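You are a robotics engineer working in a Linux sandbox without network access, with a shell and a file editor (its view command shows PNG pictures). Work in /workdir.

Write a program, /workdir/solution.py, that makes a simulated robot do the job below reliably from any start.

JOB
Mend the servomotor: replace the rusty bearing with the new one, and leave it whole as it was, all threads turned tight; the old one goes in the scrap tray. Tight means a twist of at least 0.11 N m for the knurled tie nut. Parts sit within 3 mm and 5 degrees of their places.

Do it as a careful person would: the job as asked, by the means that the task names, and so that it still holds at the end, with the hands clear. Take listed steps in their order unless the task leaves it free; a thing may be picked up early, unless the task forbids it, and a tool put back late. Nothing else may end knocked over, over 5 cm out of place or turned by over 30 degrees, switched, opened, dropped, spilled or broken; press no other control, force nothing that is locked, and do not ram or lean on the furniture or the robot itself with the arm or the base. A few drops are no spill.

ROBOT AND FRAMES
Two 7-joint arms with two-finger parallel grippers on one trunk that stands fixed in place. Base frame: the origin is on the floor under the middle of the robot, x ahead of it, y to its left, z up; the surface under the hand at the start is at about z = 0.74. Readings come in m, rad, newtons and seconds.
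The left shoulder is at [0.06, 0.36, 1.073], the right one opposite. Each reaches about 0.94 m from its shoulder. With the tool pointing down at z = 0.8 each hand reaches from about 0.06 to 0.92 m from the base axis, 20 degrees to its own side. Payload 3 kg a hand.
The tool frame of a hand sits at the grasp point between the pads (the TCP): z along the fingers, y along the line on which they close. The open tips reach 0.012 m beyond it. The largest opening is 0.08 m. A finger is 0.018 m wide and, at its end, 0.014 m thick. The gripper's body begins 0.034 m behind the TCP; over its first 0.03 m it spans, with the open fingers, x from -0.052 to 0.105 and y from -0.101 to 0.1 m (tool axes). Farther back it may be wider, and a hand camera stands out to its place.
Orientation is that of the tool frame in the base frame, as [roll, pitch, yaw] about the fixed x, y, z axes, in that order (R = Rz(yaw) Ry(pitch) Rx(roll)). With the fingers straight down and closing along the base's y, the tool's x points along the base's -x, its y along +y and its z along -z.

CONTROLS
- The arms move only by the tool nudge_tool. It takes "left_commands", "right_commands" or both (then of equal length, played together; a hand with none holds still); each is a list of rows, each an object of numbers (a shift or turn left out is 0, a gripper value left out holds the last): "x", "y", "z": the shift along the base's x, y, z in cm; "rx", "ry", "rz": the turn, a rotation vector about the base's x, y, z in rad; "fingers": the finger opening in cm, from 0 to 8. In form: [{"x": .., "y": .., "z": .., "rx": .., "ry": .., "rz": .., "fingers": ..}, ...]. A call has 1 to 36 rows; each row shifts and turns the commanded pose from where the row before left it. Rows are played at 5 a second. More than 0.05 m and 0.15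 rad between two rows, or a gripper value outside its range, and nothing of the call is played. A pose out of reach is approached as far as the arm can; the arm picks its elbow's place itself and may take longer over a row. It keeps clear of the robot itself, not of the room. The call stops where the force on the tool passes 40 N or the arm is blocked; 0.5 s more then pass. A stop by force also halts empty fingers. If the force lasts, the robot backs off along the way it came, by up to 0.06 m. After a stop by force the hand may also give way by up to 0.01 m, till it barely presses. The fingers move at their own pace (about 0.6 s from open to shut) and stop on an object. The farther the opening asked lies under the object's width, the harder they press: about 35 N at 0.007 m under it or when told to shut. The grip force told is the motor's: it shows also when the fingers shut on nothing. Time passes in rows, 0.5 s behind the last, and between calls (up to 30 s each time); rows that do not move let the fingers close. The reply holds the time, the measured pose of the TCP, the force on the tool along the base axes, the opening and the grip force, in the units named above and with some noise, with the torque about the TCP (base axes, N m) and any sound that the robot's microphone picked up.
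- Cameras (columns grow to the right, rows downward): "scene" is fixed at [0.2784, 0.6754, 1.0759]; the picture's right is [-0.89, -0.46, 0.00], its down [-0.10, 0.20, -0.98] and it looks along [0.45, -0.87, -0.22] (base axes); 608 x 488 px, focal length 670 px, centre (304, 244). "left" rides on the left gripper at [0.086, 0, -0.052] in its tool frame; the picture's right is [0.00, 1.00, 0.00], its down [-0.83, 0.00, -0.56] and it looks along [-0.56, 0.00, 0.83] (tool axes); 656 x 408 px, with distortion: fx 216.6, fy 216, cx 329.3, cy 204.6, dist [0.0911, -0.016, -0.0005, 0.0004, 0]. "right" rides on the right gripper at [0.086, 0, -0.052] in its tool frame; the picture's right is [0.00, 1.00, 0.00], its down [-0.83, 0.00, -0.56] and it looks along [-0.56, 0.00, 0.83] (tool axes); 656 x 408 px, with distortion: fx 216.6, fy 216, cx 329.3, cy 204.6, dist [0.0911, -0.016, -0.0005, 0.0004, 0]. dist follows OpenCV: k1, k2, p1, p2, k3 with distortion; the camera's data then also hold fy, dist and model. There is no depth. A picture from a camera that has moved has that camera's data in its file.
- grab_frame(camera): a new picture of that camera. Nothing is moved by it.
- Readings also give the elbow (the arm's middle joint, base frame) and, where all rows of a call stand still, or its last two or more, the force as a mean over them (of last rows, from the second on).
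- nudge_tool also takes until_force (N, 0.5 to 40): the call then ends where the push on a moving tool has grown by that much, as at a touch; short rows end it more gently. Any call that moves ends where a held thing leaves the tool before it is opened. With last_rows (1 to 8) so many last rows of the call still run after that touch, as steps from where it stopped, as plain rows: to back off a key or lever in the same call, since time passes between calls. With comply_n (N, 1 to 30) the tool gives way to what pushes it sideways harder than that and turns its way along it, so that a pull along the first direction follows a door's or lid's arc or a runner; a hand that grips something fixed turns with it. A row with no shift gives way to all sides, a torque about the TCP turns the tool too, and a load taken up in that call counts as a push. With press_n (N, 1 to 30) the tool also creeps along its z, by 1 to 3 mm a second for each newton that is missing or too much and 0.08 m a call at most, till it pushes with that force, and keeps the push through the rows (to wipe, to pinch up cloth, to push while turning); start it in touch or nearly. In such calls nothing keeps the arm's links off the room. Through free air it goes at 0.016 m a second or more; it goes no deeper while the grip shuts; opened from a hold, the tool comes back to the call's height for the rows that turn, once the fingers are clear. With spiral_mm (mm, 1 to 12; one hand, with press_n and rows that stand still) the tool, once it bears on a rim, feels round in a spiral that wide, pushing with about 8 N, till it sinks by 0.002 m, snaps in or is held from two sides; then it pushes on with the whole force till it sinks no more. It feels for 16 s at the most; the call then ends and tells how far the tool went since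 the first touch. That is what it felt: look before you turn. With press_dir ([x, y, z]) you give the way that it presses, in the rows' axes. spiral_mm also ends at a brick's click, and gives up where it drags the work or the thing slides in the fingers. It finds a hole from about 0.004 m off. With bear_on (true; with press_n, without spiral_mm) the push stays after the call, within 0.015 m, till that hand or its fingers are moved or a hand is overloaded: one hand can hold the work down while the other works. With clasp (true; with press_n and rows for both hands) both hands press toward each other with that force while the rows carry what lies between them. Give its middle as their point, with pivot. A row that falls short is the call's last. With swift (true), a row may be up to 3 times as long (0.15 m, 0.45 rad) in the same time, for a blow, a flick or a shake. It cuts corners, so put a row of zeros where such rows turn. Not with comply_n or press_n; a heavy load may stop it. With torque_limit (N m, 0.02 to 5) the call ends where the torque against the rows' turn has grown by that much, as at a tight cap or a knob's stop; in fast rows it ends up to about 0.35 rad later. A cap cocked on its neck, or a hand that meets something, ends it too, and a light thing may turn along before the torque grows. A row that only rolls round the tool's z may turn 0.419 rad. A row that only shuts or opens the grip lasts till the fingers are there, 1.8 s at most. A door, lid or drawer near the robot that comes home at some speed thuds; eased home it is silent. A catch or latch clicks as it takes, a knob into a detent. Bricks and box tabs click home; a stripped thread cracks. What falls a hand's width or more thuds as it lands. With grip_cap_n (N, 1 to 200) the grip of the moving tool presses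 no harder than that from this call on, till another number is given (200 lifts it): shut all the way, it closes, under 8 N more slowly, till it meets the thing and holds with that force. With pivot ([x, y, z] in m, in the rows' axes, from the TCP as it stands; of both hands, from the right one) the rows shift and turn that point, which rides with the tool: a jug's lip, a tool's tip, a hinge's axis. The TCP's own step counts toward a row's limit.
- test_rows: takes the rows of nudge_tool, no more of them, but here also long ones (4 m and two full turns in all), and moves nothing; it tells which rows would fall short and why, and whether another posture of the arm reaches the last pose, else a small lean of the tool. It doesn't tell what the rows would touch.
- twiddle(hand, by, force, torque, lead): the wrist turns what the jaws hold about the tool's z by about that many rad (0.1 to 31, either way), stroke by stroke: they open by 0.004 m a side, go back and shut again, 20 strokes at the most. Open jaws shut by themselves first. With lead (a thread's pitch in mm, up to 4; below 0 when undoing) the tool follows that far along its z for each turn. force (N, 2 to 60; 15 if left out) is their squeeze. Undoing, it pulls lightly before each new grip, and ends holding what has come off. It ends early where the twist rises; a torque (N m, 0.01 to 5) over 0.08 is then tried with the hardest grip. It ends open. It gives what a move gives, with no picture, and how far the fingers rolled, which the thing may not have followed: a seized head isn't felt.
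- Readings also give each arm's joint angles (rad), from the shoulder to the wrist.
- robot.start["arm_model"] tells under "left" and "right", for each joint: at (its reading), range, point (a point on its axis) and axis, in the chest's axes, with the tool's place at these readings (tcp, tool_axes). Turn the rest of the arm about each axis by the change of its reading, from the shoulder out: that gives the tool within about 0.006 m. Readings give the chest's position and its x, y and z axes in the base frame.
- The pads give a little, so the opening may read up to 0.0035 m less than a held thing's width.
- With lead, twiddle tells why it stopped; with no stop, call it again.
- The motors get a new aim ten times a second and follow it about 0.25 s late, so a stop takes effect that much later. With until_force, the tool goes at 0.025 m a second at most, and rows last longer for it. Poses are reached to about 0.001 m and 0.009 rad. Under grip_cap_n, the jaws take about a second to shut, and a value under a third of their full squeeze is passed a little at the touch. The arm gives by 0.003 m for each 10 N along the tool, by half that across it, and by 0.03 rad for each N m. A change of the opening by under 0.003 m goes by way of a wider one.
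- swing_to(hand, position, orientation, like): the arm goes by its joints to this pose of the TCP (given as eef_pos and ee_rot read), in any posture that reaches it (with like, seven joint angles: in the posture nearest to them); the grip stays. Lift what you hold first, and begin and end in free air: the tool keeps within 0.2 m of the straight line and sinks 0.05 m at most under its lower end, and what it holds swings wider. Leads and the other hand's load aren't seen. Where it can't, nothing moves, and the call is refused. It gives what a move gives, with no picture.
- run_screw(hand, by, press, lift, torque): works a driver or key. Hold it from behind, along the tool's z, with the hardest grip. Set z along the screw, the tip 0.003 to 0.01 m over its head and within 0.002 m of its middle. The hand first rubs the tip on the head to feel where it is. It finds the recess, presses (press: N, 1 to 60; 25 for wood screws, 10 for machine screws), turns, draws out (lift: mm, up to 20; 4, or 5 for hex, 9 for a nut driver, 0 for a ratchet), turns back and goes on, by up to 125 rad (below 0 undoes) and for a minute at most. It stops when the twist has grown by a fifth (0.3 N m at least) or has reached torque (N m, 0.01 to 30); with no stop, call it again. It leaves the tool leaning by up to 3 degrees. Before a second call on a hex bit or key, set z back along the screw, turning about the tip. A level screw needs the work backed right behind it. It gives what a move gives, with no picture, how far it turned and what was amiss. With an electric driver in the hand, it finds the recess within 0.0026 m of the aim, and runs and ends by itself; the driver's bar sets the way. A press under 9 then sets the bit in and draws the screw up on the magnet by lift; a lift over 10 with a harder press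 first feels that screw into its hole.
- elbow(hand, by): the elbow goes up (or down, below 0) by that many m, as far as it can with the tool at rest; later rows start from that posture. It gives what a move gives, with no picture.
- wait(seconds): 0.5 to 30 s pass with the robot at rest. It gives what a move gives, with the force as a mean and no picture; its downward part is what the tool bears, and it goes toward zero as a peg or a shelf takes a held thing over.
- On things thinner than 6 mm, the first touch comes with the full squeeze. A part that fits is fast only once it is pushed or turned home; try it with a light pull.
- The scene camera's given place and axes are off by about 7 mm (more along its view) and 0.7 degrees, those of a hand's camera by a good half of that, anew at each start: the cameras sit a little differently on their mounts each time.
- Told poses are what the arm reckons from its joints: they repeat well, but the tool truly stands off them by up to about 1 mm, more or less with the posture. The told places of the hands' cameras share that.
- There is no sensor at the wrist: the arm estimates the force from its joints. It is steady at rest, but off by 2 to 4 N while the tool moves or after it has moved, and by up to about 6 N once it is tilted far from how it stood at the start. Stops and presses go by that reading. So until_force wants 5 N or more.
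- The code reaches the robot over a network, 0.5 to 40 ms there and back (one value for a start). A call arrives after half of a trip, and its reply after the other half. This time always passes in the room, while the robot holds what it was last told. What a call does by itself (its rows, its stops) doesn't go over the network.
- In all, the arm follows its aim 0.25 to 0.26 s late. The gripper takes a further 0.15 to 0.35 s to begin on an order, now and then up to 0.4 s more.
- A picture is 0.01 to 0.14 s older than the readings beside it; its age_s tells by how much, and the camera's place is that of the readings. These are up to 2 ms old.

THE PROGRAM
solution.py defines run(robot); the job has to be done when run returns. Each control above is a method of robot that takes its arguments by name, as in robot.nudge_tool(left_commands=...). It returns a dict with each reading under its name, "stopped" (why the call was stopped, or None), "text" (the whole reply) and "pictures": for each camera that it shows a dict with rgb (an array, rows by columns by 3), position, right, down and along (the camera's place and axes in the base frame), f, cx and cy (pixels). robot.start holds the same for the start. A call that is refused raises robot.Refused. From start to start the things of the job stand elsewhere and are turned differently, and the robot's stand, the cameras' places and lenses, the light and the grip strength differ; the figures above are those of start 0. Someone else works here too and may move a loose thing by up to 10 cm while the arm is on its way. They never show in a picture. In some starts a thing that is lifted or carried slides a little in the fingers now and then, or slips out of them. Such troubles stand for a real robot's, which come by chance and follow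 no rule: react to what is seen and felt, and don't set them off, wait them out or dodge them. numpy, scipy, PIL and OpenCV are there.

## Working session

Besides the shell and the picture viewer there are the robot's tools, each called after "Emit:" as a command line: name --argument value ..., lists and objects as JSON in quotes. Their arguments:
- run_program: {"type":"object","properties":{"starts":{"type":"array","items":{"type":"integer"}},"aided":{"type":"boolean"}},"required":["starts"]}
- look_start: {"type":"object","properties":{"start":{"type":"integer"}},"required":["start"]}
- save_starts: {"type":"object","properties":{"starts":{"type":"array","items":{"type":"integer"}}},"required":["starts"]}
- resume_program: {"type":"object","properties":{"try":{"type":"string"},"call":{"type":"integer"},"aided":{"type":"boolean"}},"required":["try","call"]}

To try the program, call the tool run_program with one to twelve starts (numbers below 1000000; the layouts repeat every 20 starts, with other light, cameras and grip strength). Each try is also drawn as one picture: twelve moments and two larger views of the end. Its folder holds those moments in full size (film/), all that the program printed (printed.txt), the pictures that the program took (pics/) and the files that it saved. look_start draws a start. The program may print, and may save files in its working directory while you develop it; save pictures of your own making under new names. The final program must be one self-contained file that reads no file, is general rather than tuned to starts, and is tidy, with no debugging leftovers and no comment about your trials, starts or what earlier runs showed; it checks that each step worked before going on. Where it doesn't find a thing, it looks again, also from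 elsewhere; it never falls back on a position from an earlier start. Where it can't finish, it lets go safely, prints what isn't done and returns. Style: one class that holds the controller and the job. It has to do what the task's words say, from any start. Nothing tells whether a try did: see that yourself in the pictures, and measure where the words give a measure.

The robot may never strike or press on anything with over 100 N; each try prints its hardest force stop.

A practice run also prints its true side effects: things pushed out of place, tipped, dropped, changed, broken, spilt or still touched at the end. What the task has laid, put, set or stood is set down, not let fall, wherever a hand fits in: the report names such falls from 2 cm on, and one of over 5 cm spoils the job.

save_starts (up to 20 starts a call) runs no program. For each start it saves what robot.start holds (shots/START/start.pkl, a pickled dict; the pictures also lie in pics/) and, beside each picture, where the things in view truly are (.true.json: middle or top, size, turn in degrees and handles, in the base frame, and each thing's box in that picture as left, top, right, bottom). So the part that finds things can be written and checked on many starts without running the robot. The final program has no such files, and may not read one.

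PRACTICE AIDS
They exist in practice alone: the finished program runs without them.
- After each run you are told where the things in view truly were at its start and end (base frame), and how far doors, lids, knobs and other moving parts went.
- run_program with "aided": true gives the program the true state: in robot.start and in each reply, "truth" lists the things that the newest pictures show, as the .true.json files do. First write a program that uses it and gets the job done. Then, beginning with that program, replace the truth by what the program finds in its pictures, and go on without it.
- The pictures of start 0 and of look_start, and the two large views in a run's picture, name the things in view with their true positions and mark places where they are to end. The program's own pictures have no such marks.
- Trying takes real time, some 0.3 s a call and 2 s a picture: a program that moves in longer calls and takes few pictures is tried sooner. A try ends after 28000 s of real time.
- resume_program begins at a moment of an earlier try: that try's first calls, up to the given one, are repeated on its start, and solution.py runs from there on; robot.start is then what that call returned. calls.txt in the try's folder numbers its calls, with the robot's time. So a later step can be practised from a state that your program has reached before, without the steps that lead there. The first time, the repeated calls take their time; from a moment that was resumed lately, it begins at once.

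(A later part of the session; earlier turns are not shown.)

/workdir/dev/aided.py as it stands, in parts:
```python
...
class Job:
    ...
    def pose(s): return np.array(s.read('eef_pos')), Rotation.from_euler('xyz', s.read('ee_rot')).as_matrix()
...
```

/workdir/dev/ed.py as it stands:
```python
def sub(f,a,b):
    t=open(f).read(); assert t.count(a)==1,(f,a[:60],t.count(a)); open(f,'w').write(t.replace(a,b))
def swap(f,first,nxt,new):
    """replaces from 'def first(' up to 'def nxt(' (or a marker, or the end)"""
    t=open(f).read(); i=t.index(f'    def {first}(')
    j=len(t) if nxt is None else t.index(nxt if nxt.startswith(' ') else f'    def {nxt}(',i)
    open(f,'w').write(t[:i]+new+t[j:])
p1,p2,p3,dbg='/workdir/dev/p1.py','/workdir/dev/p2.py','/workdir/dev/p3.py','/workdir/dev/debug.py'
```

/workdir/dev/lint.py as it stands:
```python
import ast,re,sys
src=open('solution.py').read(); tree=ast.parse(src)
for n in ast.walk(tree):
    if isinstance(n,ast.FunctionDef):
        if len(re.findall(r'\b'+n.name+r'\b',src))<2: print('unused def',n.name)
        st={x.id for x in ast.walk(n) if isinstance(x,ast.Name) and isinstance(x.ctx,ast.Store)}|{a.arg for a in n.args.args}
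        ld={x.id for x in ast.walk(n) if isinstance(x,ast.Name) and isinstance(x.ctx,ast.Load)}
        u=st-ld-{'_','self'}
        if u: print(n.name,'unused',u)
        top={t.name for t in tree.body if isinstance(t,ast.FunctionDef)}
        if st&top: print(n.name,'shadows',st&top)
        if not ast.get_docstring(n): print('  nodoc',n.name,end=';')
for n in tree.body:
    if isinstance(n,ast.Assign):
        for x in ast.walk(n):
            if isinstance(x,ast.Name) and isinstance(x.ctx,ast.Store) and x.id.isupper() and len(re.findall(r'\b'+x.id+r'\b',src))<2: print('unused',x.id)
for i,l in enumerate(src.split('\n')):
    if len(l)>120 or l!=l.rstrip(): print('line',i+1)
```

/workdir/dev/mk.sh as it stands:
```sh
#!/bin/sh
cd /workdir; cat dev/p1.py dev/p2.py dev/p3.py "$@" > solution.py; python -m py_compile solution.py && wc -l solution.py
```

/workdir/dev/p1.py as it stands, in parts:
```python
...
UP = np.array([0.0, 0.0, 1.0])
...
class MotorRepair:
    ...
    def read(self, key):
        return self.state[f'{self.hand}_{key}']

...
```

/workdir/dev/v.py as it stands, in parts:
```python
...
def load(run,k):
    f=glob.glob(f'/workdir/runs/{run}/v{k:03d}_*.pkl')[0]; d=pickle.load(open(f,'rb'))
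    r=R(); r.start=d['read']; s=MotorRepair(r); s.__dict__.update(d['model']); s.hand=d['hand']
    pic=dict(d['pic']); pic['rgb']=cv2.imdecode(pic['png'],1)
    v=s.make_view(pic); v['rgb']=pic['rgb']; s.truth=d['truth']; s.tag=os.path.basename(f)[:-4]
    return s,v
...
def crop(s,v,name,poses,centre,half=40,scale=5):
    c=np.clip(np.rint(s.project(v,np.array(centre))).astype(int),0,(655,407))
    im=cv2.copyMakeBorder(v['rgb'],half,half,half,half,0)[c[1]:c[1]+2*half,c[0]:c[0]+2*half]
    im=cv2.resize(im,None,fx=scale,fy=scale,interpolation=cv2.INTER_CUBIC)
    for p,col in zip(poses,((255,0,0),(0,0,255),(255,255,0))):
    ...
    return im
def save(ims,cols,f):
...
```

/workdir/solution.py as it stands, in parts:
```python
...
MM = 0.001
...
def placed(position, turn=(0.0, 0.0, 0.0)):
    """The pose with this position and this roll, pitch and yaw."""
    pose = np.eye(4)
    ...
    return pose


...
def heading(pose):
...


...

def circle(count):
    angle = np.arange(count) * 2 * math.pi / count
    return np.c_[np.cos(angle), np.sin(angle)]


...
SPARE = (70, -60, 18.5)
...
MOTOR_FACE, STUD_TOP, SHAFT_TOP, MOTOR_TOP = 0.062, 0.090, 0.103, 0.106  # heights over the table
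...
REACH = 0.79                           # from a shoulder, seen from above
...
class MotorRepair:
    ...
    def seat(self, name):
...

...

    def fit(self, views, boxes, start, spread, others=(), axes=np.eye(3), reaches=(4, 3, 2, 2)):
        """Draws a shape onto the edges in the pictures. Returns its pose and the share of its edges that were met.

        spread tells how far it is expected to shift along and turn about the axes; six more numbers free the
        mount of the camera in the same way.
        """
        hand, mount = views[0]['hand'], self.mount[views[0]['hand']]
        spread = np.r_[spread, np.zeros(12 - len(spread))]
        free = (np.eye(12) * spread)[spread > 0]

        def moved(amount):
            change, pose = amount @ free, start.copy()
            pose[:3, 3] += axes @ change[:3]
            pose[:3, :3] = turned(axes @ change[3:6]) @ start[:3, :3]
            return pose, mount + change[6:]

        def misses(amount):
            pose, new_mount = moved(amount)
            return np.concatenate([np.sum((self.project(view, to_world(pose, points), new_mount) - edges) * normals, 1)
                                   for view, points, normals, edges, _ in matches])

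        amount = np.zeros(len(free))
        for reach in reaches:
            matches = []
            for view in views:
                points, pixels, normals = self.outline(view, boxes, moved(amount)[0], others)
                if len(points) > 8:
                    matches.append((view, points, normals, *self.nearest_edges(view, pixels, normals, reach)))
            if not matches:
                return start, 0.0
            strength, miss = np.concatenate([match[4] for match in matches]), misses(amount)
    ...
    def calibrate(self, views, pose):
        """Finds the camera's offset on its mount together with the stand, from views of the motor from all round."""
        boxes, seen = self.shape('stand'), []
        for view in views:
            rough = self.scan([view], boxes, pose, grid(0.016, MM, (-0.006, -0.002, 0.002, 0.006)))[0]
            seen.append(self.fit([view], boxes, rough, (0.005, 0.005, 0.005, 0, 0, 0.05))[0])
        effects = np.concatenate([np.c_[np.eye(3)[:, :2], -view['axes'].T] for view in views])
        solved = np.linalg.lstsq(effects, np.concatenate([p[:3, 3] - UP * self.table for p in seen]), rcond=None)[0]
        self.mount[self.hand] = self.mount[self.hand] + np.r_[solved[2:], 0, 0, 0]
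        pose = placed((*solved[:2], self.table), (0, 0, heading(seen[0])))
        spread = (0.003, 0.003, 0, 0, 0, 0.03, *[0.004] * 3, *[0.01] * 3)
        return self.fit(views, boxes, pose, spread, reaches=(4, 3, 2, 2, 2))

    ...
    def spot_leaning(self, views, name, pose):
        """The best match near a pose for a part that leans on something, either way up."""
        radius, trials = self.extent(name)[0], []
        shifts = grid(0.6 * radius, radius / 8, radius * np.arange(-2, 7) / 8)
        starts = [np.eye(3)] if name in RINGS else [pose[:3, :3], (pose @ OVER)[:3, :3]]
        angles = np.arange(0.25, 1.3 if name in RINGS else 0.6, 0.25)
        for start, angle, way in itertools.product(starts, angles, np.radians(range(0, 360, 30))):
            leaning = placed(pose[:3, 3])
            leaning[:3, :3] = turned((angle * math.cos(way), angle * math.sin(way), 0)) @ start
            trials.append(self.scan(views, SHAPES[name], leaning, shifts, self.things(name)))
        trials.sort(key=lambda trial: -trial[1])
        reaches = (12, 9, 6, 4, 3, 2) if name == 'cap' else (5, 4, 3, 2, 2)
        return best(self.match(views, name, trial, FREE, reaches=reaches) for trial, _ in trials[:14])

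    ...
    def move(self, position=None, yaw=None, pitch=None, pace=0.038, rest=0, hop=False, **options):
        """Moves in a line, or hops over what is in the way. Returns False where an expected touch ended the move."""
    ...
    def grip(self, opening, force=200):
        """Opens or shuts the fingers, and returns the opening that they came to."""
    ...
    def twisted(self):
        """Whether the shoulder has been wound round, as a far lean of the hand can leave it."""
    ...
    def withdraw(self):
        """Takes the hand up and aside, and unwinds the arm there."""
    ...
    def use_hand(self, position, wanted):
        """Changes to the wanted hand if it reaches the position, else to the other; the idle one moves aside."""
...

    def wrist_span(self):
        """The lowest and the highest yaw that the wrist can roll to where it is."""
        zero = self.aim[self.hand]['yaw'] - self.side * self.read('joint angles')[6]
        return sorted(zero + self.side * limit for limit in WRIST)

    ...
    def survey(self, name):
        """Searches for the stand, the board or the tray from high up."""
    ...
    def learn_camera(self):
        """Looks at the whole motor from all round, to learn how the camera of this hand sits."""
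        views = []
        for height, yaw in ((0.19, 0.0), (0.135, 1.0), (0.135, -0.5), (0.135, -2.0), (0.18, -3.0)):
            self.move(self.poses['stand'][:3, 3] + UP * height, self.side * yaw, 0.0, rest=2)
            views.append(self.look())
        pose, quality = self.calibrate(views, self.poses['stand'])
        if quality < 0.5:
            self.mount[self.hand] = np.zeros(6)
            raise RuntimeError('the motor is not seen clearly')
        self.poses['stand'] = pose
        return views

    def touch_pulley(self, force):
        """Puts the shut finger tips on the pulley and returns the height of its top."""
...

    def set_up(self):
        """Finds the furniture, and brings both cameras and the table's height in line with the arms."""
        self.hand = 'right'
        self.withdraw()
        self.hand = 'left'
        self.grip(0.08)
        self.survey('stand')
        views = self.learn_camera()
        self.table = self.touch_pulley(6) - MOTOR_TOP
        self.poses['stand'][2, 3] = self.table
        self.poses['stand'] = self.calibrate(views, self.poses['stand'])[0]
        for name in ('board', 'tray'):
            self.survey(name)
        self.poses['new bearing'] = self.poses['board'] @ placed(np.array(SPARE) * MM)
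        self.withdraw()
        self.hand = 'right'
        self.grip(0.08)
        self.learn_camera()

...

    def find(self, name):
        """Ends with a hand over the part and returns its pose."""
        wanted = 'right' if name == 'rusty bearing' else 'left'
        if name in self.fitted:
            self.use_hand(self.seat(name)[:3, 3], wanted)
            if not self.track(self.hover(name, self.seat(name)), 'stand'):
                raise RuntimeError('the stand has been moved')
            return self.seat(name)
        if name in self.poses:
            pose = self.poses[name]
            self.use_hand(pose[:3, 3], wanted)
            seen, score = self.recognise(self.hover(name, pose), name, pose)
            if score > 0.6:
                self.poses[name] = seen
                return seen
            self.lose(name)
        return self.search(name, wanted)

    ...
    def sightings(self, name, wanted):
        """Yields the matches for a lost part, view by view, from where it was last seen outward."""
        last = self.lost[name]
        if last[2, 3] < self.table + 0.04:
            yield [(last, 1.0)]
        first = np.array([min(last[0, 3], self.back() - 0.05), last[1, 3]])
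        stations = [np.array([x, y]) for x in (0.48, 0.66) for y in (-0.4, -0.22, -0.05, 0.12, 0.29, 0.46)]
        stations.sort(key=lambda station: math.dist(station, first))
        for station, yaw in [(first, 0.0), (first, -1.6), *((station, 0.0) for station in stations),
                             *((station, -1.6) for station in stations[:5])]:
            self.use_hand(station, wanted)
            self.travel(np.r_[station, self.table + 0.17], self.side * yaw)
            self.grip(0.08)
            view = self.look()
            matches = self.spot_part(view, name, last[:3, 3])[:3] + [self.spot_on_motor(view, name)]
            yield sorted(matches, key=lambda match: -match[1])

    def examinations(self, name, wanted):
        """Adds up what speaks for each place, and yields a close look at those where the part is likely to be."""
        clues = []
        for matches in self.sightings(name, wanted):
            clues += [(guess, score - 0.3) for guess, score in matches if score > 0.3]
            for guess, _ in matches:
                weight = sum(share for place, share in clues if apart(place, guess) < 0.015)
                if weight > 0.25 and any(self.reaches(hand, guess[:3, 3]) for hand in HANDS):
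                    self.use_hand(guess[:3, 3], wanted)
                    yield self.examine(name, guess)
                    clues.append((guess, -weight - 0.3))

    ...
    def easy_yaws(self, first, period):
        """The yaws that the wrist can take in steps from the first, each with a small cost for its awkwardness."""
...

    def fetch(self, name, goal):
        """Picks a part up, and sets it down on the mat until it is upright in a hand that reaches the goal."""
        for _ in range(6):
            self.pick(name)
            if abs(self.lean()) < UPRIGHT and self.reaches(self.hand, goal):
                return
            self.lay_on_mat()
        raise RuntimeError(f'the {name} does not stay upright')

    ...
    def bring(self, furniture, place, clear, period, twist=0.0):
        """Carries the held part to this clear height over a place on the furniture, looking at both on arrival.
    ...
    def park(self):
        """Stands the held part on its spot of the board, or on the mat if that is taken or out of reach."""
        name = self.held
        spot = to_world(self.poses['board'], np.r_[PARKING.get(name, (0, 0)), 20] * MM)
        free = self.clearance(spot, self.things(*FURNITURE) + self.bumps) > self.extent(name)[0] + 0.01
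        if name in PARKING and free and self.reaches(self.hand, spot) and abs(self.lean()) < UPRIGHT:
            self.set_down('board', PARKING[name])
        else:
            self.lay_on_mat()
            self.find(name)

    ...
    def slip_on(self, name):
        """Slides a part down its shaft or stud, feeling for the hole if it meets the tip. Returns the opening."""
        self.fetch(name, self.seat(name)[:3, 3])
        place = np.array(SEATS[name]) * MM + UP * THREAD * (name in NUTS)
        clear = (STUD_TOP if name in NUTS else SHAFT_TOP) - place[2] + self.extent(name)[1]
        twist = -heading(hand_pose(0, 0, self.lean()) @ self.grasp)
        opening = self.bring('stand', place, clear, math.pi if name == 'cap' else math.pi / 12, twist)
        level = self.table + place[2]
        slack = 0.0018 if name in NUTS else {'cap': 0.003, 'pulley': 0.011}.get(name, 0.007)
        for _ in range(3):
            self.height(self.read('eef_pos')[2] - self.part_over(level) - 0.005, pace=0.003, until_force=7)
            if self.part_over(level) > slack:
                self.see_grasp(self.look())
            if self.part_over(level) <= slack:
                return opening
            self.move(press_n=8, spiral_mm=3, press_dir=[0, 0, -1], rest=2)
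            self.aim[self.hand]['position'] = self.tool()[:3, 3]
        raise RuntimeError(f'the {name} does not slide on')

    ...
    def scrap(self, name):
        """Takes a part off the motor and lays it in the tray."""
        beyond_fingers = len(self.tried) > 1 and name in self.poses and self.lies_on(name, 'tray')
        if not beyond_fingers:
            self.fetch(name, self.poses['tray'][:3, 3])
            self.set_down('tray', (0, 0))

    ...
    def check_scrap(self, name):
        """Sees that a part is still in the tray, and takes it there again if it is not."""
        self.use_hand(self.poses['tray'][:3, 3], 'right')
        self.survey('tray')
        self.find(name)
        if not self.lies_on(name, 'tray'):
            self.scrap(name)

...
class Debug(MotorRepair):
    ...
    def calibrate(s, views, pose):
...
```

Emit:
run_program --starts '[2,5,6,7,10,13,17,19]' --aided true

```text
start 2: the program ran to its end; ended at 1105 s after 688 calls; force stops 0; side effects: none; picture: runs/029_start2/film.png
truly, at the start (base frame, m): motor service stand middle [0.636, -0.041, 0.785], turned -136.0 degrees; new bearing middle [0.527, 0.201, 0.758], turned -91.0 degrees; motor front cap middle [0.636, -0.041, 0.813], turned -136.0 degrees; knurled tie nut middle [0.669, -0.041, 0.831], turned -136.0 degrees; knurled tie nut middle [0.602, -0.04, 0.831], turned -136.0 degrees; belt pulley middle [0.636, -0.041, 0.837], turned -136.0 degrees; scrap tray top [0.628, -0.241, 0.744], turned -127.0 degrees; scrap tray middle [0.628, -0.241, 0.752], turned -127.0 degrees; motor parts board middle [0.587, 0.271, 0.75], turned -91.0 degrees
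truly, at the end (base frame, m): motor service stand middle [0.635, -0.041, 0.785], turned -137.0 degrees; motor rotor middle [0.635, -0.041, 0.801], turned -137.0 degrees; motor front cap middle [0.635, -0.041, 0.813], turned 43.0 degrees; knurled tie nut middle [0.669, -0.042, 0.831], turned 9.0 degrees; knurled tie nut middle [0.602, -0.04, 0.831], turned 44.0 degrees; belt pulley middle [0.635, -0.041, 0.837], turned -52.0 degrees; rusty bearing middle [0.628, -0.241, 0.747], turned -136.0 degrees; scrap tray top [0.628, -0.241, 0.744], turned -127.0 degrees; motor parts board middle [0.587, 0.271, 0.75], turned -91.0 degrees; scrap tray middle [0.628, -0.241, 0.752], turned -127.0 degrees
the fingers met something beside the second nut at 788 s
The servomotor is mended.
t 1104.9 looks 80 drops 6

start 5: the program ran to its end; ended at 1028 s after 637 calls; force stops 0; side effects: none; picture: runs/029_start5/film.png
truly, at the start (base frame, m): motor service stand middle [0.658, -0.057, 0.785], turned -79.0 degrees; new bearing middle [0.577, 0.175, 0.758], turned -89.0 degrees; motor front cap middle [0.658, -0.057, 0.813], turned -79.0 degrees; knurled tie nut middle [0.676, -0.029, 0.831], turned -79.0 degrees; knurled tie nut middle [0.639, -0.084, 0.831], turned -79.0 degrees; belt pulley middle [0.658, -0.057, 0.837], turned -79.0 degrees; scrap tray top [0.658, -0.231, 0.744], turned -72.0 degrees; motor parts board middle [0.636, 0.246, 0.75], turned -89.0 degrees; scrap tray middle [0.658, -0.231, 0.752], turned -72.0 degrees; blue shop towel middle [0.618, 0.532, 0.756], its own corners [[0.639, 0.52, 0.741], [0.676, 0.585, 0.756], [0.671, 0.575, 0.763], [0.545, 0.446, 0.741]], 27% lying open
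truly, at the end (base frame, m): motor service stand middle [0.658, -0.057, 0.785], turned -79.0 degrees; motor rotor middle [0.657, -0.057, 0.801], turned -78.0 degrees; motor front cap middle [0.657, -0.056, 0.813], turned -169.0 degrees; knurled tie nut middle [0.676, -0.029, 0.831], turned -153.0 degrees; knurled tie nut middle [0.639, -0.084, 0.831], turned -179.0 degrees; belt pulley middle [0.657, -0.057, 0.837], turned -33.0 degrees; rusty bearing middle [0.657, -0.23, 0.747], turned -79.0 degrees; scrap tray top [0.658, -0.231, 0.744], turned -72.0 degrees; motor parts board middle [0.636, 0.246, 0.75], turned -89.0 degrees; scrap tray middle [0.658, -0.231, 0.752], turned -72.0 degrees
The servomotor is mended.
t 1027.5 looks 72 drops 6

start 6: the program ran to its end; ended at 1202 s after 741 calls; force stops 0; side effects: none; picture: runs/029_start6/film.png
truly, at the start (base frame, m): motor service stand middle [0.607, 0.103, 0.785], turned -49.0 degrees; new bearing middle [0.611, 0.306, 0.758], turned -71.0 degrees; motor front cap middle [0.607, 0.103, 0.813], turned -49.0 degrees; knurled tie nut middle [0.61, 0.136, 0.831], turned -49.0 degrees; knurled tie nut middle [0.605, 0.07, 0.831], turned -49.0 degrees; belt pulley middle [0.607, 0.103, 0.837], turned -49.0 degrees; scrap tray top [0.651, -0.15, 0.744], turned -87.0 degrees; scrap tray middle [0.651, -0.15, 0.752], turned -87.0 degrees; motor parts board middle [0.646, 0.391, 0.75], turned -71.0 degrees
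truly, at the end (base frame, m): motor service stand middle [0.607, 0.102, 0.785], turned -49.0 degrees; motor rotor middle [0.606, 0.102, 0.801], turned -49.0 degrees; motor front cap middle [0.607, 0.102, 0.813], turned -50.0 degrees; knurled tie nut middle [0.609, 0.135, 0.831], turned 146.0 degrees; knurled tie nut middle [0.604, 0.069, 0.831], turned -160.0 degrees; belt pulley middle [0.606, 0.102, 0.837], turned 18.0 degrees; rusty bearing middle [0.65, -0.149, 0.747], turned -77.0 degrees; scrap tray top [0.651, -0.15, 0.744], turned -87.0 degrees; motor parts board middle [0.646, 0.391, 0.75], turned -71.0 degrees; scrap tray middle [0.651, -0.15, 0.752], turned -87.0 degrees
The servomotor is mended.
t 1201.9 looks 98 drops 6

start 7: the program ran to its end; ended at 898 s after 552 calls; force stops 0; side effects: none; picture: runs/029_start7/film.png
truly, at the start (base frame, m): motor service stand middle [0.574, -0.028, 0.785], turned -21.0 degrees; new bearing middle [0.606, 0.175, 0.758], turned -71.0 degrees; motor front cap middle [0.574, -0.028, 0.813], turned -21.0 degrees; knurled tie nut middle [0.561, 0.003, 0.831], turned -21.0 degrees; knurled tie nut middle [0.588, -0.058, 0.831], turned -21.0 degrees; belt pulley middle [0.574, -0.028, 0.837], turned -21.0 degrees; scrap tray top [0.643, -0.244, 0.744], turned -59.0 degrees; motor parts board middle [0.639, 0.261, 0.75], turned -71.0 degrees; scrap tray middle [0.643, -0.244, 0.752], turned -59.0 degrees; blue shop towel middle [0.619, 0.532, 0.756], its own corners [[0.639, 0.519, 0.741], [0.676, 0.584, 0.756], [0.671, 0.575, 0.763], [0.545, 0.446, 0.741]], 27% lying open; servomotor leaflet middle [0.933, 0.041, 0.873], turned -88.0 degrees
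truly, at the end (base frame, m): motor service stand middle [0.574, -0.028, 0.785], turned -21.0 degrees; motor rotor middle [0.573, -0.028, 0.801], turned -21.0 degrees; motor front cap middle [0.574, -0.028, 0.813], turned -21.0 degrees; knurled tie nut middle [0.56, 0.003, 0.831], turned -39.0 degrees; knurled tie nut middle [0.587, -0.058, 0.831], turned -7.0 degrees; belt pulley middle [0.573, -0.028, 0.837], turned 48.0 degrees; rusty bearing middle [0.64, -0.246, 0.747], turned -78.0 degrees; scrap tray top [0.643, -0.244, 0.744], turned -59.0 degrees; blue shop towel middle [0.619, 0.532, 0.756], its own corners [[0.639, 0.519, 0.741], [0.676, 0.584, 0.756], [0.671, 0.575, 0.763], [0.545, 0.446, 0.741]], 27% lying open; motor parts board middle [0.639, 0.261, 0.75], turned -71.0 degrees; scrap tray middle [0.643, -0.244, 0.752], turned -59.0 degrees
The servomotor is mended.
t 897.6 looks 62 drops 5

start 10: the program ran to its end; ended at 1079 s after 656 calls; force stops 0; side effects: none; picture: runs/029_start10/film.png
truly, at the start (base frame, m): motor service stand middle [0.504, -0.055, 0.785], turned -68.0 degrees; new bearing middle [0.556, 0.219, 0.758], turned -85.0 degrees; motor front cap middle [0.504, -0.055, 0.813], turned -68.0 degrees; knurled tie nut middle [0.517, -0.025, 0.831], turned -68.0 degrees; knurled tie nut middle [0.491, -0.086, 0.831], turned -68.0 degrees; belt pulley middle [0.504, -0.055, 0.837], turned -68.0 degrees; scrap tray top [0.636, -0.26, 0.744], turned -72.0 degrees; scrap tray middle [0.636, -0.26, 0.752], turned -72.0 degrees; motor parts board middle [0.609, 0.294, 0.75], turned -85.0 degrees; servomotor leaflet middle [0.882, 0.013, 0.873], turned -92.0 degrees
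truly, at the end (base frame, m): motor service stand middle [0.503, -0.055, 0.785], turned -68.0 degrees; motor rotor middle [0.503, -0.055, 0.801], turned -68.0 degrees; motor front cap middle [0.503, -0.054, 0.813], turned -68.0 degrees; knurled tie nut middle [0.516, -0.024, 0.831], turned 50.0 degrees; knurled tie nut middle [0.49, -0.085, 0.831], turned -78.0 degrees; belt pulley middle [0.503, -0.055, 0.837], turned -46.0 degrees; rusty bearing middle [0.634, -0.261, 0.747], turned -80.0 degrees; scrap tray top [0.636, -0.26, 0.744], turned -72.0 degrees; motor parts board middle [0.609, 0.294, 0.75], turned -85.0 degrees; scrap tray middle [0.636, -0.26, 0.752], turned -72.0 degrees
The servomotor is mended.
t 1078.7 looks 76 drops 6

start 13: the program ran to its end; ended at 881 s after 550 calls; force stops 0; side effects: none; picture: runs/029_start13/film.png
truly, at the start (base frame, m): motor service stand middle [0.572, -0.114, 0.785], turned -58.0 degrees; new bearing middle [0.649, 0.115, 0.758], turned -85.0 degrees; motor front cap middle [0.572, -0.114, 0.813], turned -58.0 degrees; knurled tie nut middle [0.579, -0.081, 0.831], turned -58.0 degrees; knurled tie nut middle [0.564, -0.146, 0.831], turned -58.0 degrees; belt pulley middle [0.572, -0.114, 0.837], turned -58.0 degrees; scrap tray top [0.787, -0.112, 0.744], turned 175.0 degrees; motor parts board middle [0.703, 0.19, 0.75], turned -85.0 degrees; blue shop towel middle [0.669, 0.432, 0.756], its own corners [[0.689, 0.419, 0.741], [0.726, 0.484, 0.756], [0.721, 0.475, 0.763], [0.595, 0.346, 0.741]], 27% lying open; scrap tray middle [0.787, -0.112, 0.752], turned 175.0 degrees
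truly, at the end (base frame, m): motor service stand middle [0.571, -0.113, 0.785], turned -58.0 degrees; motor rotor middle [0.571, -0.113, 0.801], turned -59.0 degrees; motor front cap middle [0.572, -0.113, 0.813], turned -59.0 degrees; knurled tie nut middle [0.579, -0.081, 0.831], turned -96.0 degrees; knurled tie nut middle [0.564, -0.146, 0.831], turned -96.0 degrees; belt pulley middle [0.571, -0.113, 0.837], turned -5.0 degrees; rusty bearing middle [0.788, -0.113, 0.747], turned -44.0 degrees; scrap tray top [0.788, -0.112, 0.744], turned 175.0 degrees; blue shop towel middle [0.669, 0.432, 0.756], its own corners [[0.689, 0.419, 0.741], [0.726, 0.484, 0.756], [0.721, 0.475, 0.763], [0.595, 0.346, 0.741]], 27% lying open; motor parts board middle [0.703, 0.19, 0.75], turned -85.0 degrees
The servomotor is mended.
t 880.7 looks 59 drops 4

start 17: the program ran to its end; ended at 1135 s after 712 calls; force stops 0; side effects: none; picture: runs/029_start17/film.png
truly, at the start (base frame, m): motor service stand middle [0.537, 0.103, 0.785], turned -74.0 degrees; new bearing middle [0.568, 0.27, 0.758], turned -84.0 degrees; motor front cap middle [0.537, 0.103, 0.813], turned -74.0 degrees; knurled tie nut middle [0.553, 0.132, 0.831], turned -74.0 degrees; knurled tie nut middle [0.52, 0.074, 0.831], turned -74.0 degrees; belt pulley middle [0.537, 0.103, 0.837], turned -74.0 degrees; scrap tray top [0.624, -0.182, 0.744], turned -108.0 degrees; scrap tray middle [0.624, -0.182, 0.752], turned -108.0 degrees; motor parts board middle [0.62, 0.346, 0.75], turned -84.0 degrees; blue shop towel middle [0.568, 0.582, 0.756], its own corners [[0.589, 0.57, 0.741], [0.626, 0.635, 0.756], [0.621, 0.625, 0.763], [0.495, 0.496, 0.741]], 27% lying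 open
truly, at the end (base frame, m): motor service stand middle [0.537, 0.103, 0.785], turned -75.0 degrees; motor rotor middle [0.537, 0.103, 0.801], turned -75.0 degrees; motor front cap middle [0.537, 0.103, 0.813], turned -75.0 degrees; knurled tie nut middle [0.553, 0.132, 0.831], turned -42.0 degrees; knurled tie nut middle [0.52, 0.075, 0.831], turned 84.0 degrees; belt pulley middle [0.537, 0.103, 0.837], turned -61.0 degrees; rusty bearing middle [0.624, -0.183, 0.747], turned -72.0 degrees; scrap tray top [0.624, -0.182, 0.744], turned -108.0 degrees; motor parts board middle [0.62, 0.346, 0.75], turned -84.0 degrees; blue shop towel middle [0.568, 0.582, 0.756], its own corners [[0.589, 0.57, 0.741], [0.626, 0.635, 0.756], [0.621, 0.625, 0.763], [0.495, 0.496, 0.741]], 27% lying open; scrap tray middle [0.624, -0.182, 0.752], turned -108.0 degrees
The servomotor is mended.
t 1134.9 looks 84 drops 6

start 19: the program ran to its end; ended at 1026 s after 634 calls; force stops 0; side effects: none; picture: runs/029_start19/film.png
truly, at the start (base frame, m): motor service stand middle [0.487, 0.087, 0.785], turned -63.0 degrees; new bearing middle [0.55, 0.262, 0.758], turned -86.0 degrees; motor front cap middle [0.487, 0.087, 0.813], turned -63.0 degrees; knurled tie nut middle [0.497, 0.119, 0.831], turned -63.0 degrees; knurled tie nut middle [0.476, 0.056, 0.831], turned -63.0 degrees; belt pulley middle [0.487, 0.087, 0.837], turned -63.0 degrees; scrap tray top [0.603, -0.209, 0.744], turned -67.0 degrees; scrap tray middle [0.603, -0.209, 0.752], turned -67.0 degrees; motor parts board middle [0.605, 0.336, 0.75], turned -86.0 degrees; blue shop towel middle [0.568, 0.582, 0.756], its own corners [[0.589, 0.57, 0.741], [0.626, 0.635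, 0.756], [0.621, 0.625, 0.763], [0.495, 0.496, 0.741]], 27% lying open; servomotor leaflet middle [0.875, 0.075, 0.873], turned -101.0 degrees
truly, at the end (base frame, m): motor service stand middle [0.487, 0.087, 0.785], turned -63.0 degrees; motor rotor middle [0.487, 0.087, 0.801], turned -63.0 degrees; motor front cap middle [0.487, 0.086, 0.813], turned -63.0 degrees; knurled tie nut middle [0.498, 0.118, 0.831], turned -94.0 degrees; knurled tie nut middle [0.477, 0.055, 0.831], turned -94.0 degrees; belt pulley middle [0.487, 0.087, 0.837], turned -39.0 degrees; rusty bearing middle [0.603, -0.21, 0.747], turned -43.0 degrees; scrap tray top [0.603, -0.209, 0.744], turned -67.0 degrees; motor parts board middle [0.605, 0.336, 0.75], turned -86.0 degrees; scrap tray middle [0.603, -0.209, 0.752], turned -67.0 degrees
The servomotor is mended.
t 1026.3 looks 73 drops 6
```

```bash
cd /workdir; cat > /tmp/a.py <<'E'
exec(open('dev/v.py').read())
import glob
ims=[]
for k in (2,3,4,5,9,10,11,12):
    s,v=load('029_start5',k); ims.append(crop(s,v,'cap',[],s.poses['stand'][:3,3]+UP*0.066,half=110,scale=1.5))
save(ims,4,'/tmp/a.png')
E
python /tmp/a.py; grep -n "^##" runs/029_start5/log.txt | grep -i "cap" | cut -c1-140;  grep -n "^##" runs/029_start2/log.txt | grep -i "cap" | cut -c1-140
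```

```text
235:## STEP take_off cap
428:## STEP put_on cap
442:## DROP cap 7
444:## TROUBLE the cap slipped out of the fingers
446:## search cap
474:## EXAM cap q=0.83 [599.5 106.3 749.7] h=91 t=0 err=[ 0.5  0.3 -1.3] true yaw=-178.0 tilt=0
475:## FOUND cap [599.5 106.3 749.7] h=91 t=0 err=[ 0.5  0.3 -1.3] true yaw=-178.0 tilt=0
282:## STEP take_off cap
522:## STEP put_on cap
536:## DROP cap 3
538:## TROUBLE the cap slipped out of the fingers
540:## search cap
568:## EXAM cap q=0.79 [640.3 104.3 757. ] h=74 t=15 err=[ 0.3  0.3 -1. ] true yaw=-106.0 tilt=15
569:## FOUND cap [640.3 104.3 757. ] h=74 t=15 err=[ 0.3  0.3 -1. ] true yaw=-106.0 tilt=15
```

View /tmp/a.png

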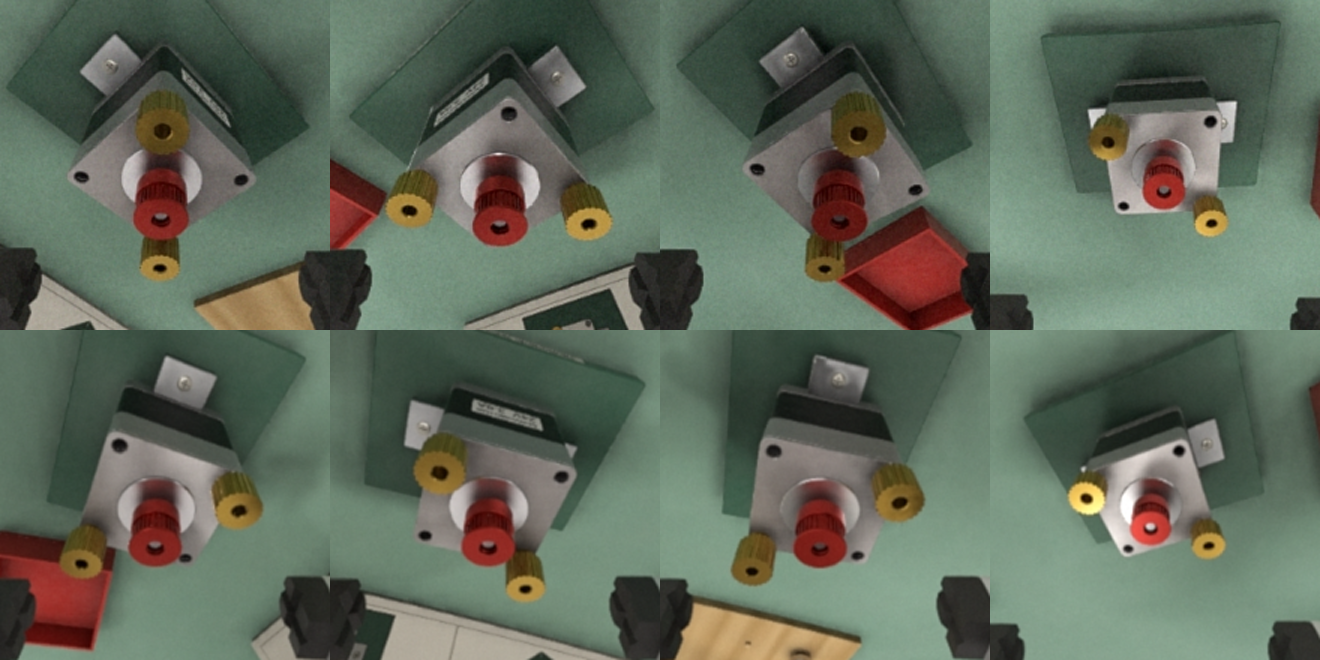

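```bash
cd /workdir; cat > /tmp/e.py <<'E'
exec(open('dev/ed.py').read())
sub(p1,'''def circle(count):''','''def stretch(hand, position):
    """The way from a hand's shoulder to a position, seen from above."""
    return np.array([position[0] - 0.06, position[1] - (0.36 if hand == 'left' else -0.36), 0])


def reaches(hand, position):
    return np.linalg.norm(stretch(hand, position)) < REACH


def hand_for(position, wanted):
    """The wanted hand if it reaches the position, else the nearer one."""
    return wanted if reaches(wanted, position) else 'left' if position[1] > 0 else 'right'


def circle(count):''')
swap(p2,'reaches','wrist_span','''    def use_hand(self, hand):
        """Changes to a hand; the idle one moves aside."""
        if hand != self.hand or self.twisted():
            self.withdraw()
            self.hand = hand

''')
sub(p2,'''        views = []
        for height, yaw in ((0.19, 0.0), (0.135, 1.0), (0.135, -0.5), (0.135, -2.0), (0.18, -3.0)):
            self.move(self.poses['stand'][:3, 3] + UP * height, self.side * yaw, 0.0, rest=2)
''','''        way, views = stretch(self.hand, self.poses['stand'][:3, 3]), []
        foot = self.poses['stand'][:3, 3] - way * max(0.0, 1 - REACH / np.linalg.norm(way))
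        self.grip(0.08)
        for height, yaw in ((0.19, 0.0), (0.135, 1.0), (0.135, -0.5), (0.135, -2.0), (0.18, -3.0)):
            self.move(foot + UP * height, self.side * yaw, 0.0, rest=2)
''')
swap(p2,'set_up','hover','''    def set_up(self):
        """Finds the furniture, and brings both cameras and the table's height in line with the arms."""
        self.hand = 'right'
        self.use_hand('left')
        self.survey('stand')
        self.use_hand(hand_for(self.poses['stand'][:3, 3], 'left'))
        views = self.learn_camera()
        self.table = self.poses['stand'][2, 3] = self.touch_pulley(6) - MOTOR_TOP
        self.poses['stand'] = self.calibrate(views, self.poses['stand'])[0]
        for name in ('board', 'tray'):
            self.survey(name)
        self.poses['new bearing'] = self.poses['board'] @ placed(np.array(SPARE) * MM)
        self.use_hand('right' if self.hand == 'left' else 'left')
        self.learn_camera()

''')
sub(p2,'''        wanted = 'right' if name == 'rusty bearing' else 'left'
        if name in self.fitted:
            self.use_hand(self.seat(name)[:3, 3], wanted)
''','''        wanted = self.carrier(name)
        if name in self.fitted:
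            self.use_hand(hand_for(self.seat(name)[:3, 3], wanted))
''')
sub(p2,'''    def find(self, name):''','''    def carrier(self, name):
        """The hand that takes a part to where it is to end."""
        if name == 'rusty bearing':
            return hand_for(self.poses['tray'][:3, 3], 'right')
        return hand_for(self.seat(name)[:3, 3], 'left')

    def find(self, name):''')
sub(p2,"            self.use_hand(pose[:3, 3], wanted)\n            seen","            self.use_hand(hand_for(pose[:3, 3], wanted))\n            seen")
sub(p2,"        self.use_hand(pose[:3, 3], wanted)\n        self.poses","        self.use_hand(hand_for(pose[:3, 3], wanted))\n        self.poses")
sub(p2,"self.use_hand(station, wanted)","self.use_hand(hand_for(station, wanted))")
sub(p2,"self.use_hand(guess[:3, 3], wanted)","self.use_hand(hand_for(guess[:3, 3], wanted))")
sub(p2,"self.reaches(hand, guess","reaches(hand, guess")
sub(p3,"self.reaches(self.hand, spot)","reaches(self.hand, spot)")
sub(p3,'''    def fetch(self, name, goal):
        """Picks a part up, and sets it down on the mat until it is upright in a hand that reaches the goal."""
''','''    def fetch(self, name):
        """Picks a part up, by way of the mat until it is upright in the hand that takes it to its place."""
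''')
sub(p3,"self.reaches(self.hand, goal):","self.hand == self.carrier(name):")
sub(p3,"self.fetch(name, self.seat(name)[:3, 3])","self.fetch(name)")
sub(p3,"self.fetch(name, self.poses['tray'][:3, 3])","self.fetch(name)")
sub(p3,"self.use_hand(self.poses['tray'][:3, 3], 'right')","self.use_hand(self.carrier(name))")
sub(p3,'''        opening = self.bring('stand', place, clear, math.pi if name == 'cap' else math.pi / 12, twist)
''','''        period = math.pi / 12
        if name == 'cap':
            period = 2 * math.pi if self.easy_yaws(heading(self.poses['stand']) + twist, 2 * math.pi) else math.pi
        opening = self.bring('stand', place, clear, period, twist)
''')
# the fit's own word
t=open(p1).read()
t=t.replace('axes=np.eye(3), reaches=(4, 3, 2, 2))','axes=np.eye(3), spans=(4, 3, 2, 2))').replace('for reach in reaches:','for reach in spans:').replace('reaches=(4, 3, 2, 2, 2)','spans=(4, 3, 2, 2, 2)').replace('reaches = (12','spans = (12').replace('reaches=reaches','spans=spans')
t=t.replace('''        mount of the camera in the same way.
''','''        mount of the camera in the same way. spans tells how many pixels away each round looks for edges.
''')
open(p1,'w').write(t)
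E
python /tmp/e.py; dev/mk.sh; python dev/lint.py | grep -v nodoc; grep -n "reaches\b" solution.py
```

```text
1367 solution.py
78:def reaches(hand, position):
83:    """The wanted hand if it reaches the position, else the nearer one."""
84:    return wanted if reaches(wanted, position) else 'left' if position[1] > 0 else 'right'
285:        """How far ahead the furniture reaches; behind that there may be tall things."""
950:                if weight > 0.25 and any(reaches(hand, guess[:3, 3]) for hand in HANDS):
1165:        if name in PARKING and free and reaches(self.hand, spot) and abs(self.lean()) < UPRIGHT:
```

```bash
cd /workdir; echo "REACH = 0.72" > /tmp/reach.py; dev/mk.sh dev/debug.py /tmp/reach.py
```

```text
1444 solution.py
```

Emit:
run_program --starts '[8,4,1,6]' --aided true

```text
start 8: the program ran to its end; ended at 893 s after 546 calls; force stops 0; side effects: none; picture: runs/030_start8/film.png
truly, at the start (base frame, m): motor service stand middle [0.672, -0.086, 0.785], turned -105.0 degrees; new bearing middle [0.606, 0.132, 0.758], turned -78.0 degrees; motor front cap middle [0.672, -0.086, 0.813], turned -105.0 degrees; knurled tie nut middle [0.701, -0.069, 0.831], turned -105.0 degrees; knurled tie nut middle [0.643, -0.103, 0.831], turned -105.0 degrees; belt pulley middle [0.672, -0.086, 0.837], turned -105.0 degrees; scrap tray top [0.667, -0.307, 0.744], turned -96.0 degrees; motor parts board middle [0.65, 0.213, 0.75], turned -78.0 degrees; blue shop towel middle [0.618, 0.482, 0.756], its own corners [[0.639, 0.47, 0.741], [0.676, 0.535, 0.756], [0.671, 0.525, 0.763], [0.545, 0.396, 0.741]], 27% lying open; scrap tray middle [0.667, -0.307, 0.752], turned -96.0 degrees; servomotor leaflet middle [0.926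, -0.007, 0.873], turned -94.0 degrees; yellow duster middle [0.888, 0.493, 0.754], its own corners [[0.79, 0.425, 0.754], [0.796, 0.495, 0.745], [0.997, 0.529, 0.741], [0.9, 0.428, 0.742]], 34% lying open
truly, at the end (base frame, m): motor service stand middle [0.672, -0.087, 0.785], turned -105.0 degrees; new bearing middle [0.673, -0.087, 0.809], turned -73.0 degrees; motor front cap middle [0.673, -0.087, 0.813], turned -105.0 degrees; knurled tie nut middle [0.701, -0.07, 0.831], turned -10.0 degrees; knurled tie nut middle [0.644, -0.103, 0.831], turned 16.0 degrees; belt pulley middle [0.672, -0.087, 0.837], turned -175.0 degrees; rusty bearing middle [0.667, -0.309, 0.747], turned -102.0 degrees; scrap tray top [0.667, -0.307, 0.744], turned -96.0 degrees; blue shop towel middle [0.618, 0.482, 0.756], its own corners [[0.639, 0.47, 0.741], [0.676, 0.535, 0.756], [0.671, 0.525, 0.763], [0.545, 0.396, 0.741]], 27% lying open; scrap tray middle [0.667, -0.307, 0.752], turned -96.0 degrees; motor parts board middle [0.65, 0.213, 0.75], turned -78.0 degrees
beyond 25.0; beyond 18.0; The servomotor is mended.
t 893.0 looks 59

start 4: the program ran to its end; ended at 879 s after 546 calls; force stops 0; side effects: none; picture: runs/030_start4/film.png
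truly, at the start (base frame, m): motor service stand middle [0.608, -0.118, 0.785], turned -133.0 degrees; new bearing middle [0.646, 0.073, 0.758], turned -86.0 degrees; motor front cap middle [0.608, -0.118, 0.813], turned -133.0 degrees; knurled tie nut middle [0.642, -0.117, 0.831], turned -133.0 degrees; knurled tie nut middle [0.575, -0.119, 0.831], turned -133.0 degrees; belt pulley middle [0.608, -0.118, 0.837], turned -133.0 degrees; scrap tray top [0.685, -0.308, 0.744], turned -75.0 degrees; scrap tray middle [0.685, -0.308, 0.752], turned -75.0 degrees; motor parts board middle [0.701, 0.147, 0.75], turned -86.0 degrees; blue shop towel middle [0.669, 0.432, 0.756], its own corners [[0.689, 0.419, 0.741], [0.726, 0.484, 0.756], [0.721, 0.475, 0.763], [0.595, 0.346, 0.741]], 27% lying open
truly, at the end (base frame, m): motor service stand middle [0.608, -0.117, 0.785], turned -133.0 degrees; motor rotor middle [0.608, -0.118, 0.801], turned -133.0 degrees; motor front cap middle [0.609, -0.118, 0.813], turned -134.0 degrees; knurled tie nut middle [0.642, -0.117, 0.831], turned 6.0 degrees; knurled tie nut middle [0.575, -0.118, 0.831], turned 130.0 degrees; belt pulley middle [0.608, -0.118, 0.837], turned -151.0 degrees; rusty bearing middle [0.686, -0.309, 0.747], turned -127.0 degrees; scrap tray top [0.686, -0.308, 0.744], turned -75.0 degrees; blue shop towel middle [0.669, 0.432, 0.756], its own corners [[0.689, 0.419, 0.741], [0.726, 0.484, 0.756], [0.721, 0.475, 0.763], [0.595, 0.346, 0.741]], 27% lying open; scrap tray middle [0.686, -0.308, 0.752], turned -75.0 degrees; motor parts board middle [0.701, 0.147, 0.75], turned -86.0 degrees
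beyond 31.0; beyond 26.0; The servomotor is mended.
t 878.9 looks 59

start 1: the program ran to its end; ended at 816 s after 515 calls; force stops 0; side effects: none; picture: runs/030_start1/film.png
truly, at the start (base frame, m): motor service stand middle [0.57, -0.133, 0.785], turned -135.0 degrees; new bearing middle [0.53, 0.121, 0.758], turned -97.0 degrees; motor front cap middle [0.57, -0.133, 0.813], turned -135.0 degrees; knurled tie nut middle [0.603, -0.134, 0.831], turned -135.0 degrees; knurled tie nut middle [0.537, -0.133, 0.831], turned -135.0 degrees; belt pulley middle [0.57, -0.133, 0.837], turned -135.0 degrees; scrap tray top [0.63, -0.347, 0.744], turned -88.0 degrees; motor parts board middle [0.598, 0.183, 0.75], turned -97.0 degrees; scrap tray middle [0.63, -0.347, 0.752], turned -88.0 degrees; blue shop towel middle [0.568, 0.432, 0.756], its own corners [[0.589, 0.42, 0.741], [0.626, 0.485, 0.756], [0.621, 0.475, 0.763], [0.495, 0.346, 0.741]], 27% lying open
truly, at the end (base frame, m): motor service stand middle [0.57, -0.133, 0.785], turned -135.0 degrees; motor rotor middle [0.57, -0.133, 0.801], turned -136.0 degrees; motor front cap middle [0.57, -0.133, 0.813], turned -135.0 degrees; knurled tie nut middle [0.603, -0.133, 0.831], turned -15.0 degrees; knurled tie nut middle [0.537, -0.133, 0.831], turned 125.0 degrees; belt pulley middle [0.57, -0.133, 0.837], turned -139.0 degrees; rusty bearing middle [0.631, -0.347, 0.747], turned -135.0 degrees; scrap tray top [0.63, -0.347, 0.744], turned -88.0 degrees; blue shop towel middle [0.568, 0.432, 0.756], its own corners [[0.589, 0.42, 0.741], [0.626, 0.485, 0.756], [0.621, 0.475, 0.763], [0.495, 0.346, 0.741]], 27% lying open; scrap tray middle [0.63, -0.347, 0.752],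 turned -88.0 degrees; motor parts board middle [0.598, 0.183, 0.75], turned -97.0 degrees
beyond 45.0; beyond 25.0; The servomotor is mended.
t 816.2 looks 54

start 6: the program ran to its end; ended at 768 s after 490 calls; force stops 0; side effects: none; picture: runs/030_start6/film.png
truly, at the start (base frame, m): motor service stand middle [0.607, 0.103, 0.785], turned -49.0 degrees; new bearing middle [0.611, 0.306, 0.758], turned -71.0 degrees; motor front cap middle [0.607, 0.103, 0.813], turned -49.0 degrees; knurled tie nut middle [0.61, 0.136, 0.831], turned -49.0 degrees; knurled tie nut middle [0.605, 0.07, 0.831], turned -49.0 degrees; belt pulley middle [0.607, 0.103, 0.837], turned -49.0 degrees; scrap tray top [0.651, -0.15, 0.744], turned -87.0 degrees; scrap tray middle [0.651, -0.15, 0.752], turned -87.0 degrees; motor parts board middle [0.646, 0.391, 0.75], turned -71.0 degrees
truly, at the end (base frame, m): motor service stand middle [0.607, 0.103, 0.785], turned -49.0 degrees; motor rotor middle [0.607, 0.103, 0.801], turned -49.0 degrees; motor front cap middle [0.607, 0.102, 0.813], turned -49.0 degrees; knurled tie nut middle [0.609, 0.136, 0.831], turned 167.0 degrees; knurled tie nut middle [0.604, 0.07, 0.831], turned 174.0 degrees; belt pulley middle [0.607, 0.103, 0.837], turned -15.0 degrees; rusty bearing middle [0.648, -0.149, 0.747], turned -77.0 degrees; scrap tray top [0.652, -0.15, 0.744], turned -87.0 degrees; motor parts board middle [0.646, 0.391, 0.75], turned -71.0 degrees; scrap tray middle [0.652, -0.15, 0.752], turned -87.0 degrees
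beyond 27.0; beyond 26.0; The servomotor is mended.
t 768.4 looks 51
```

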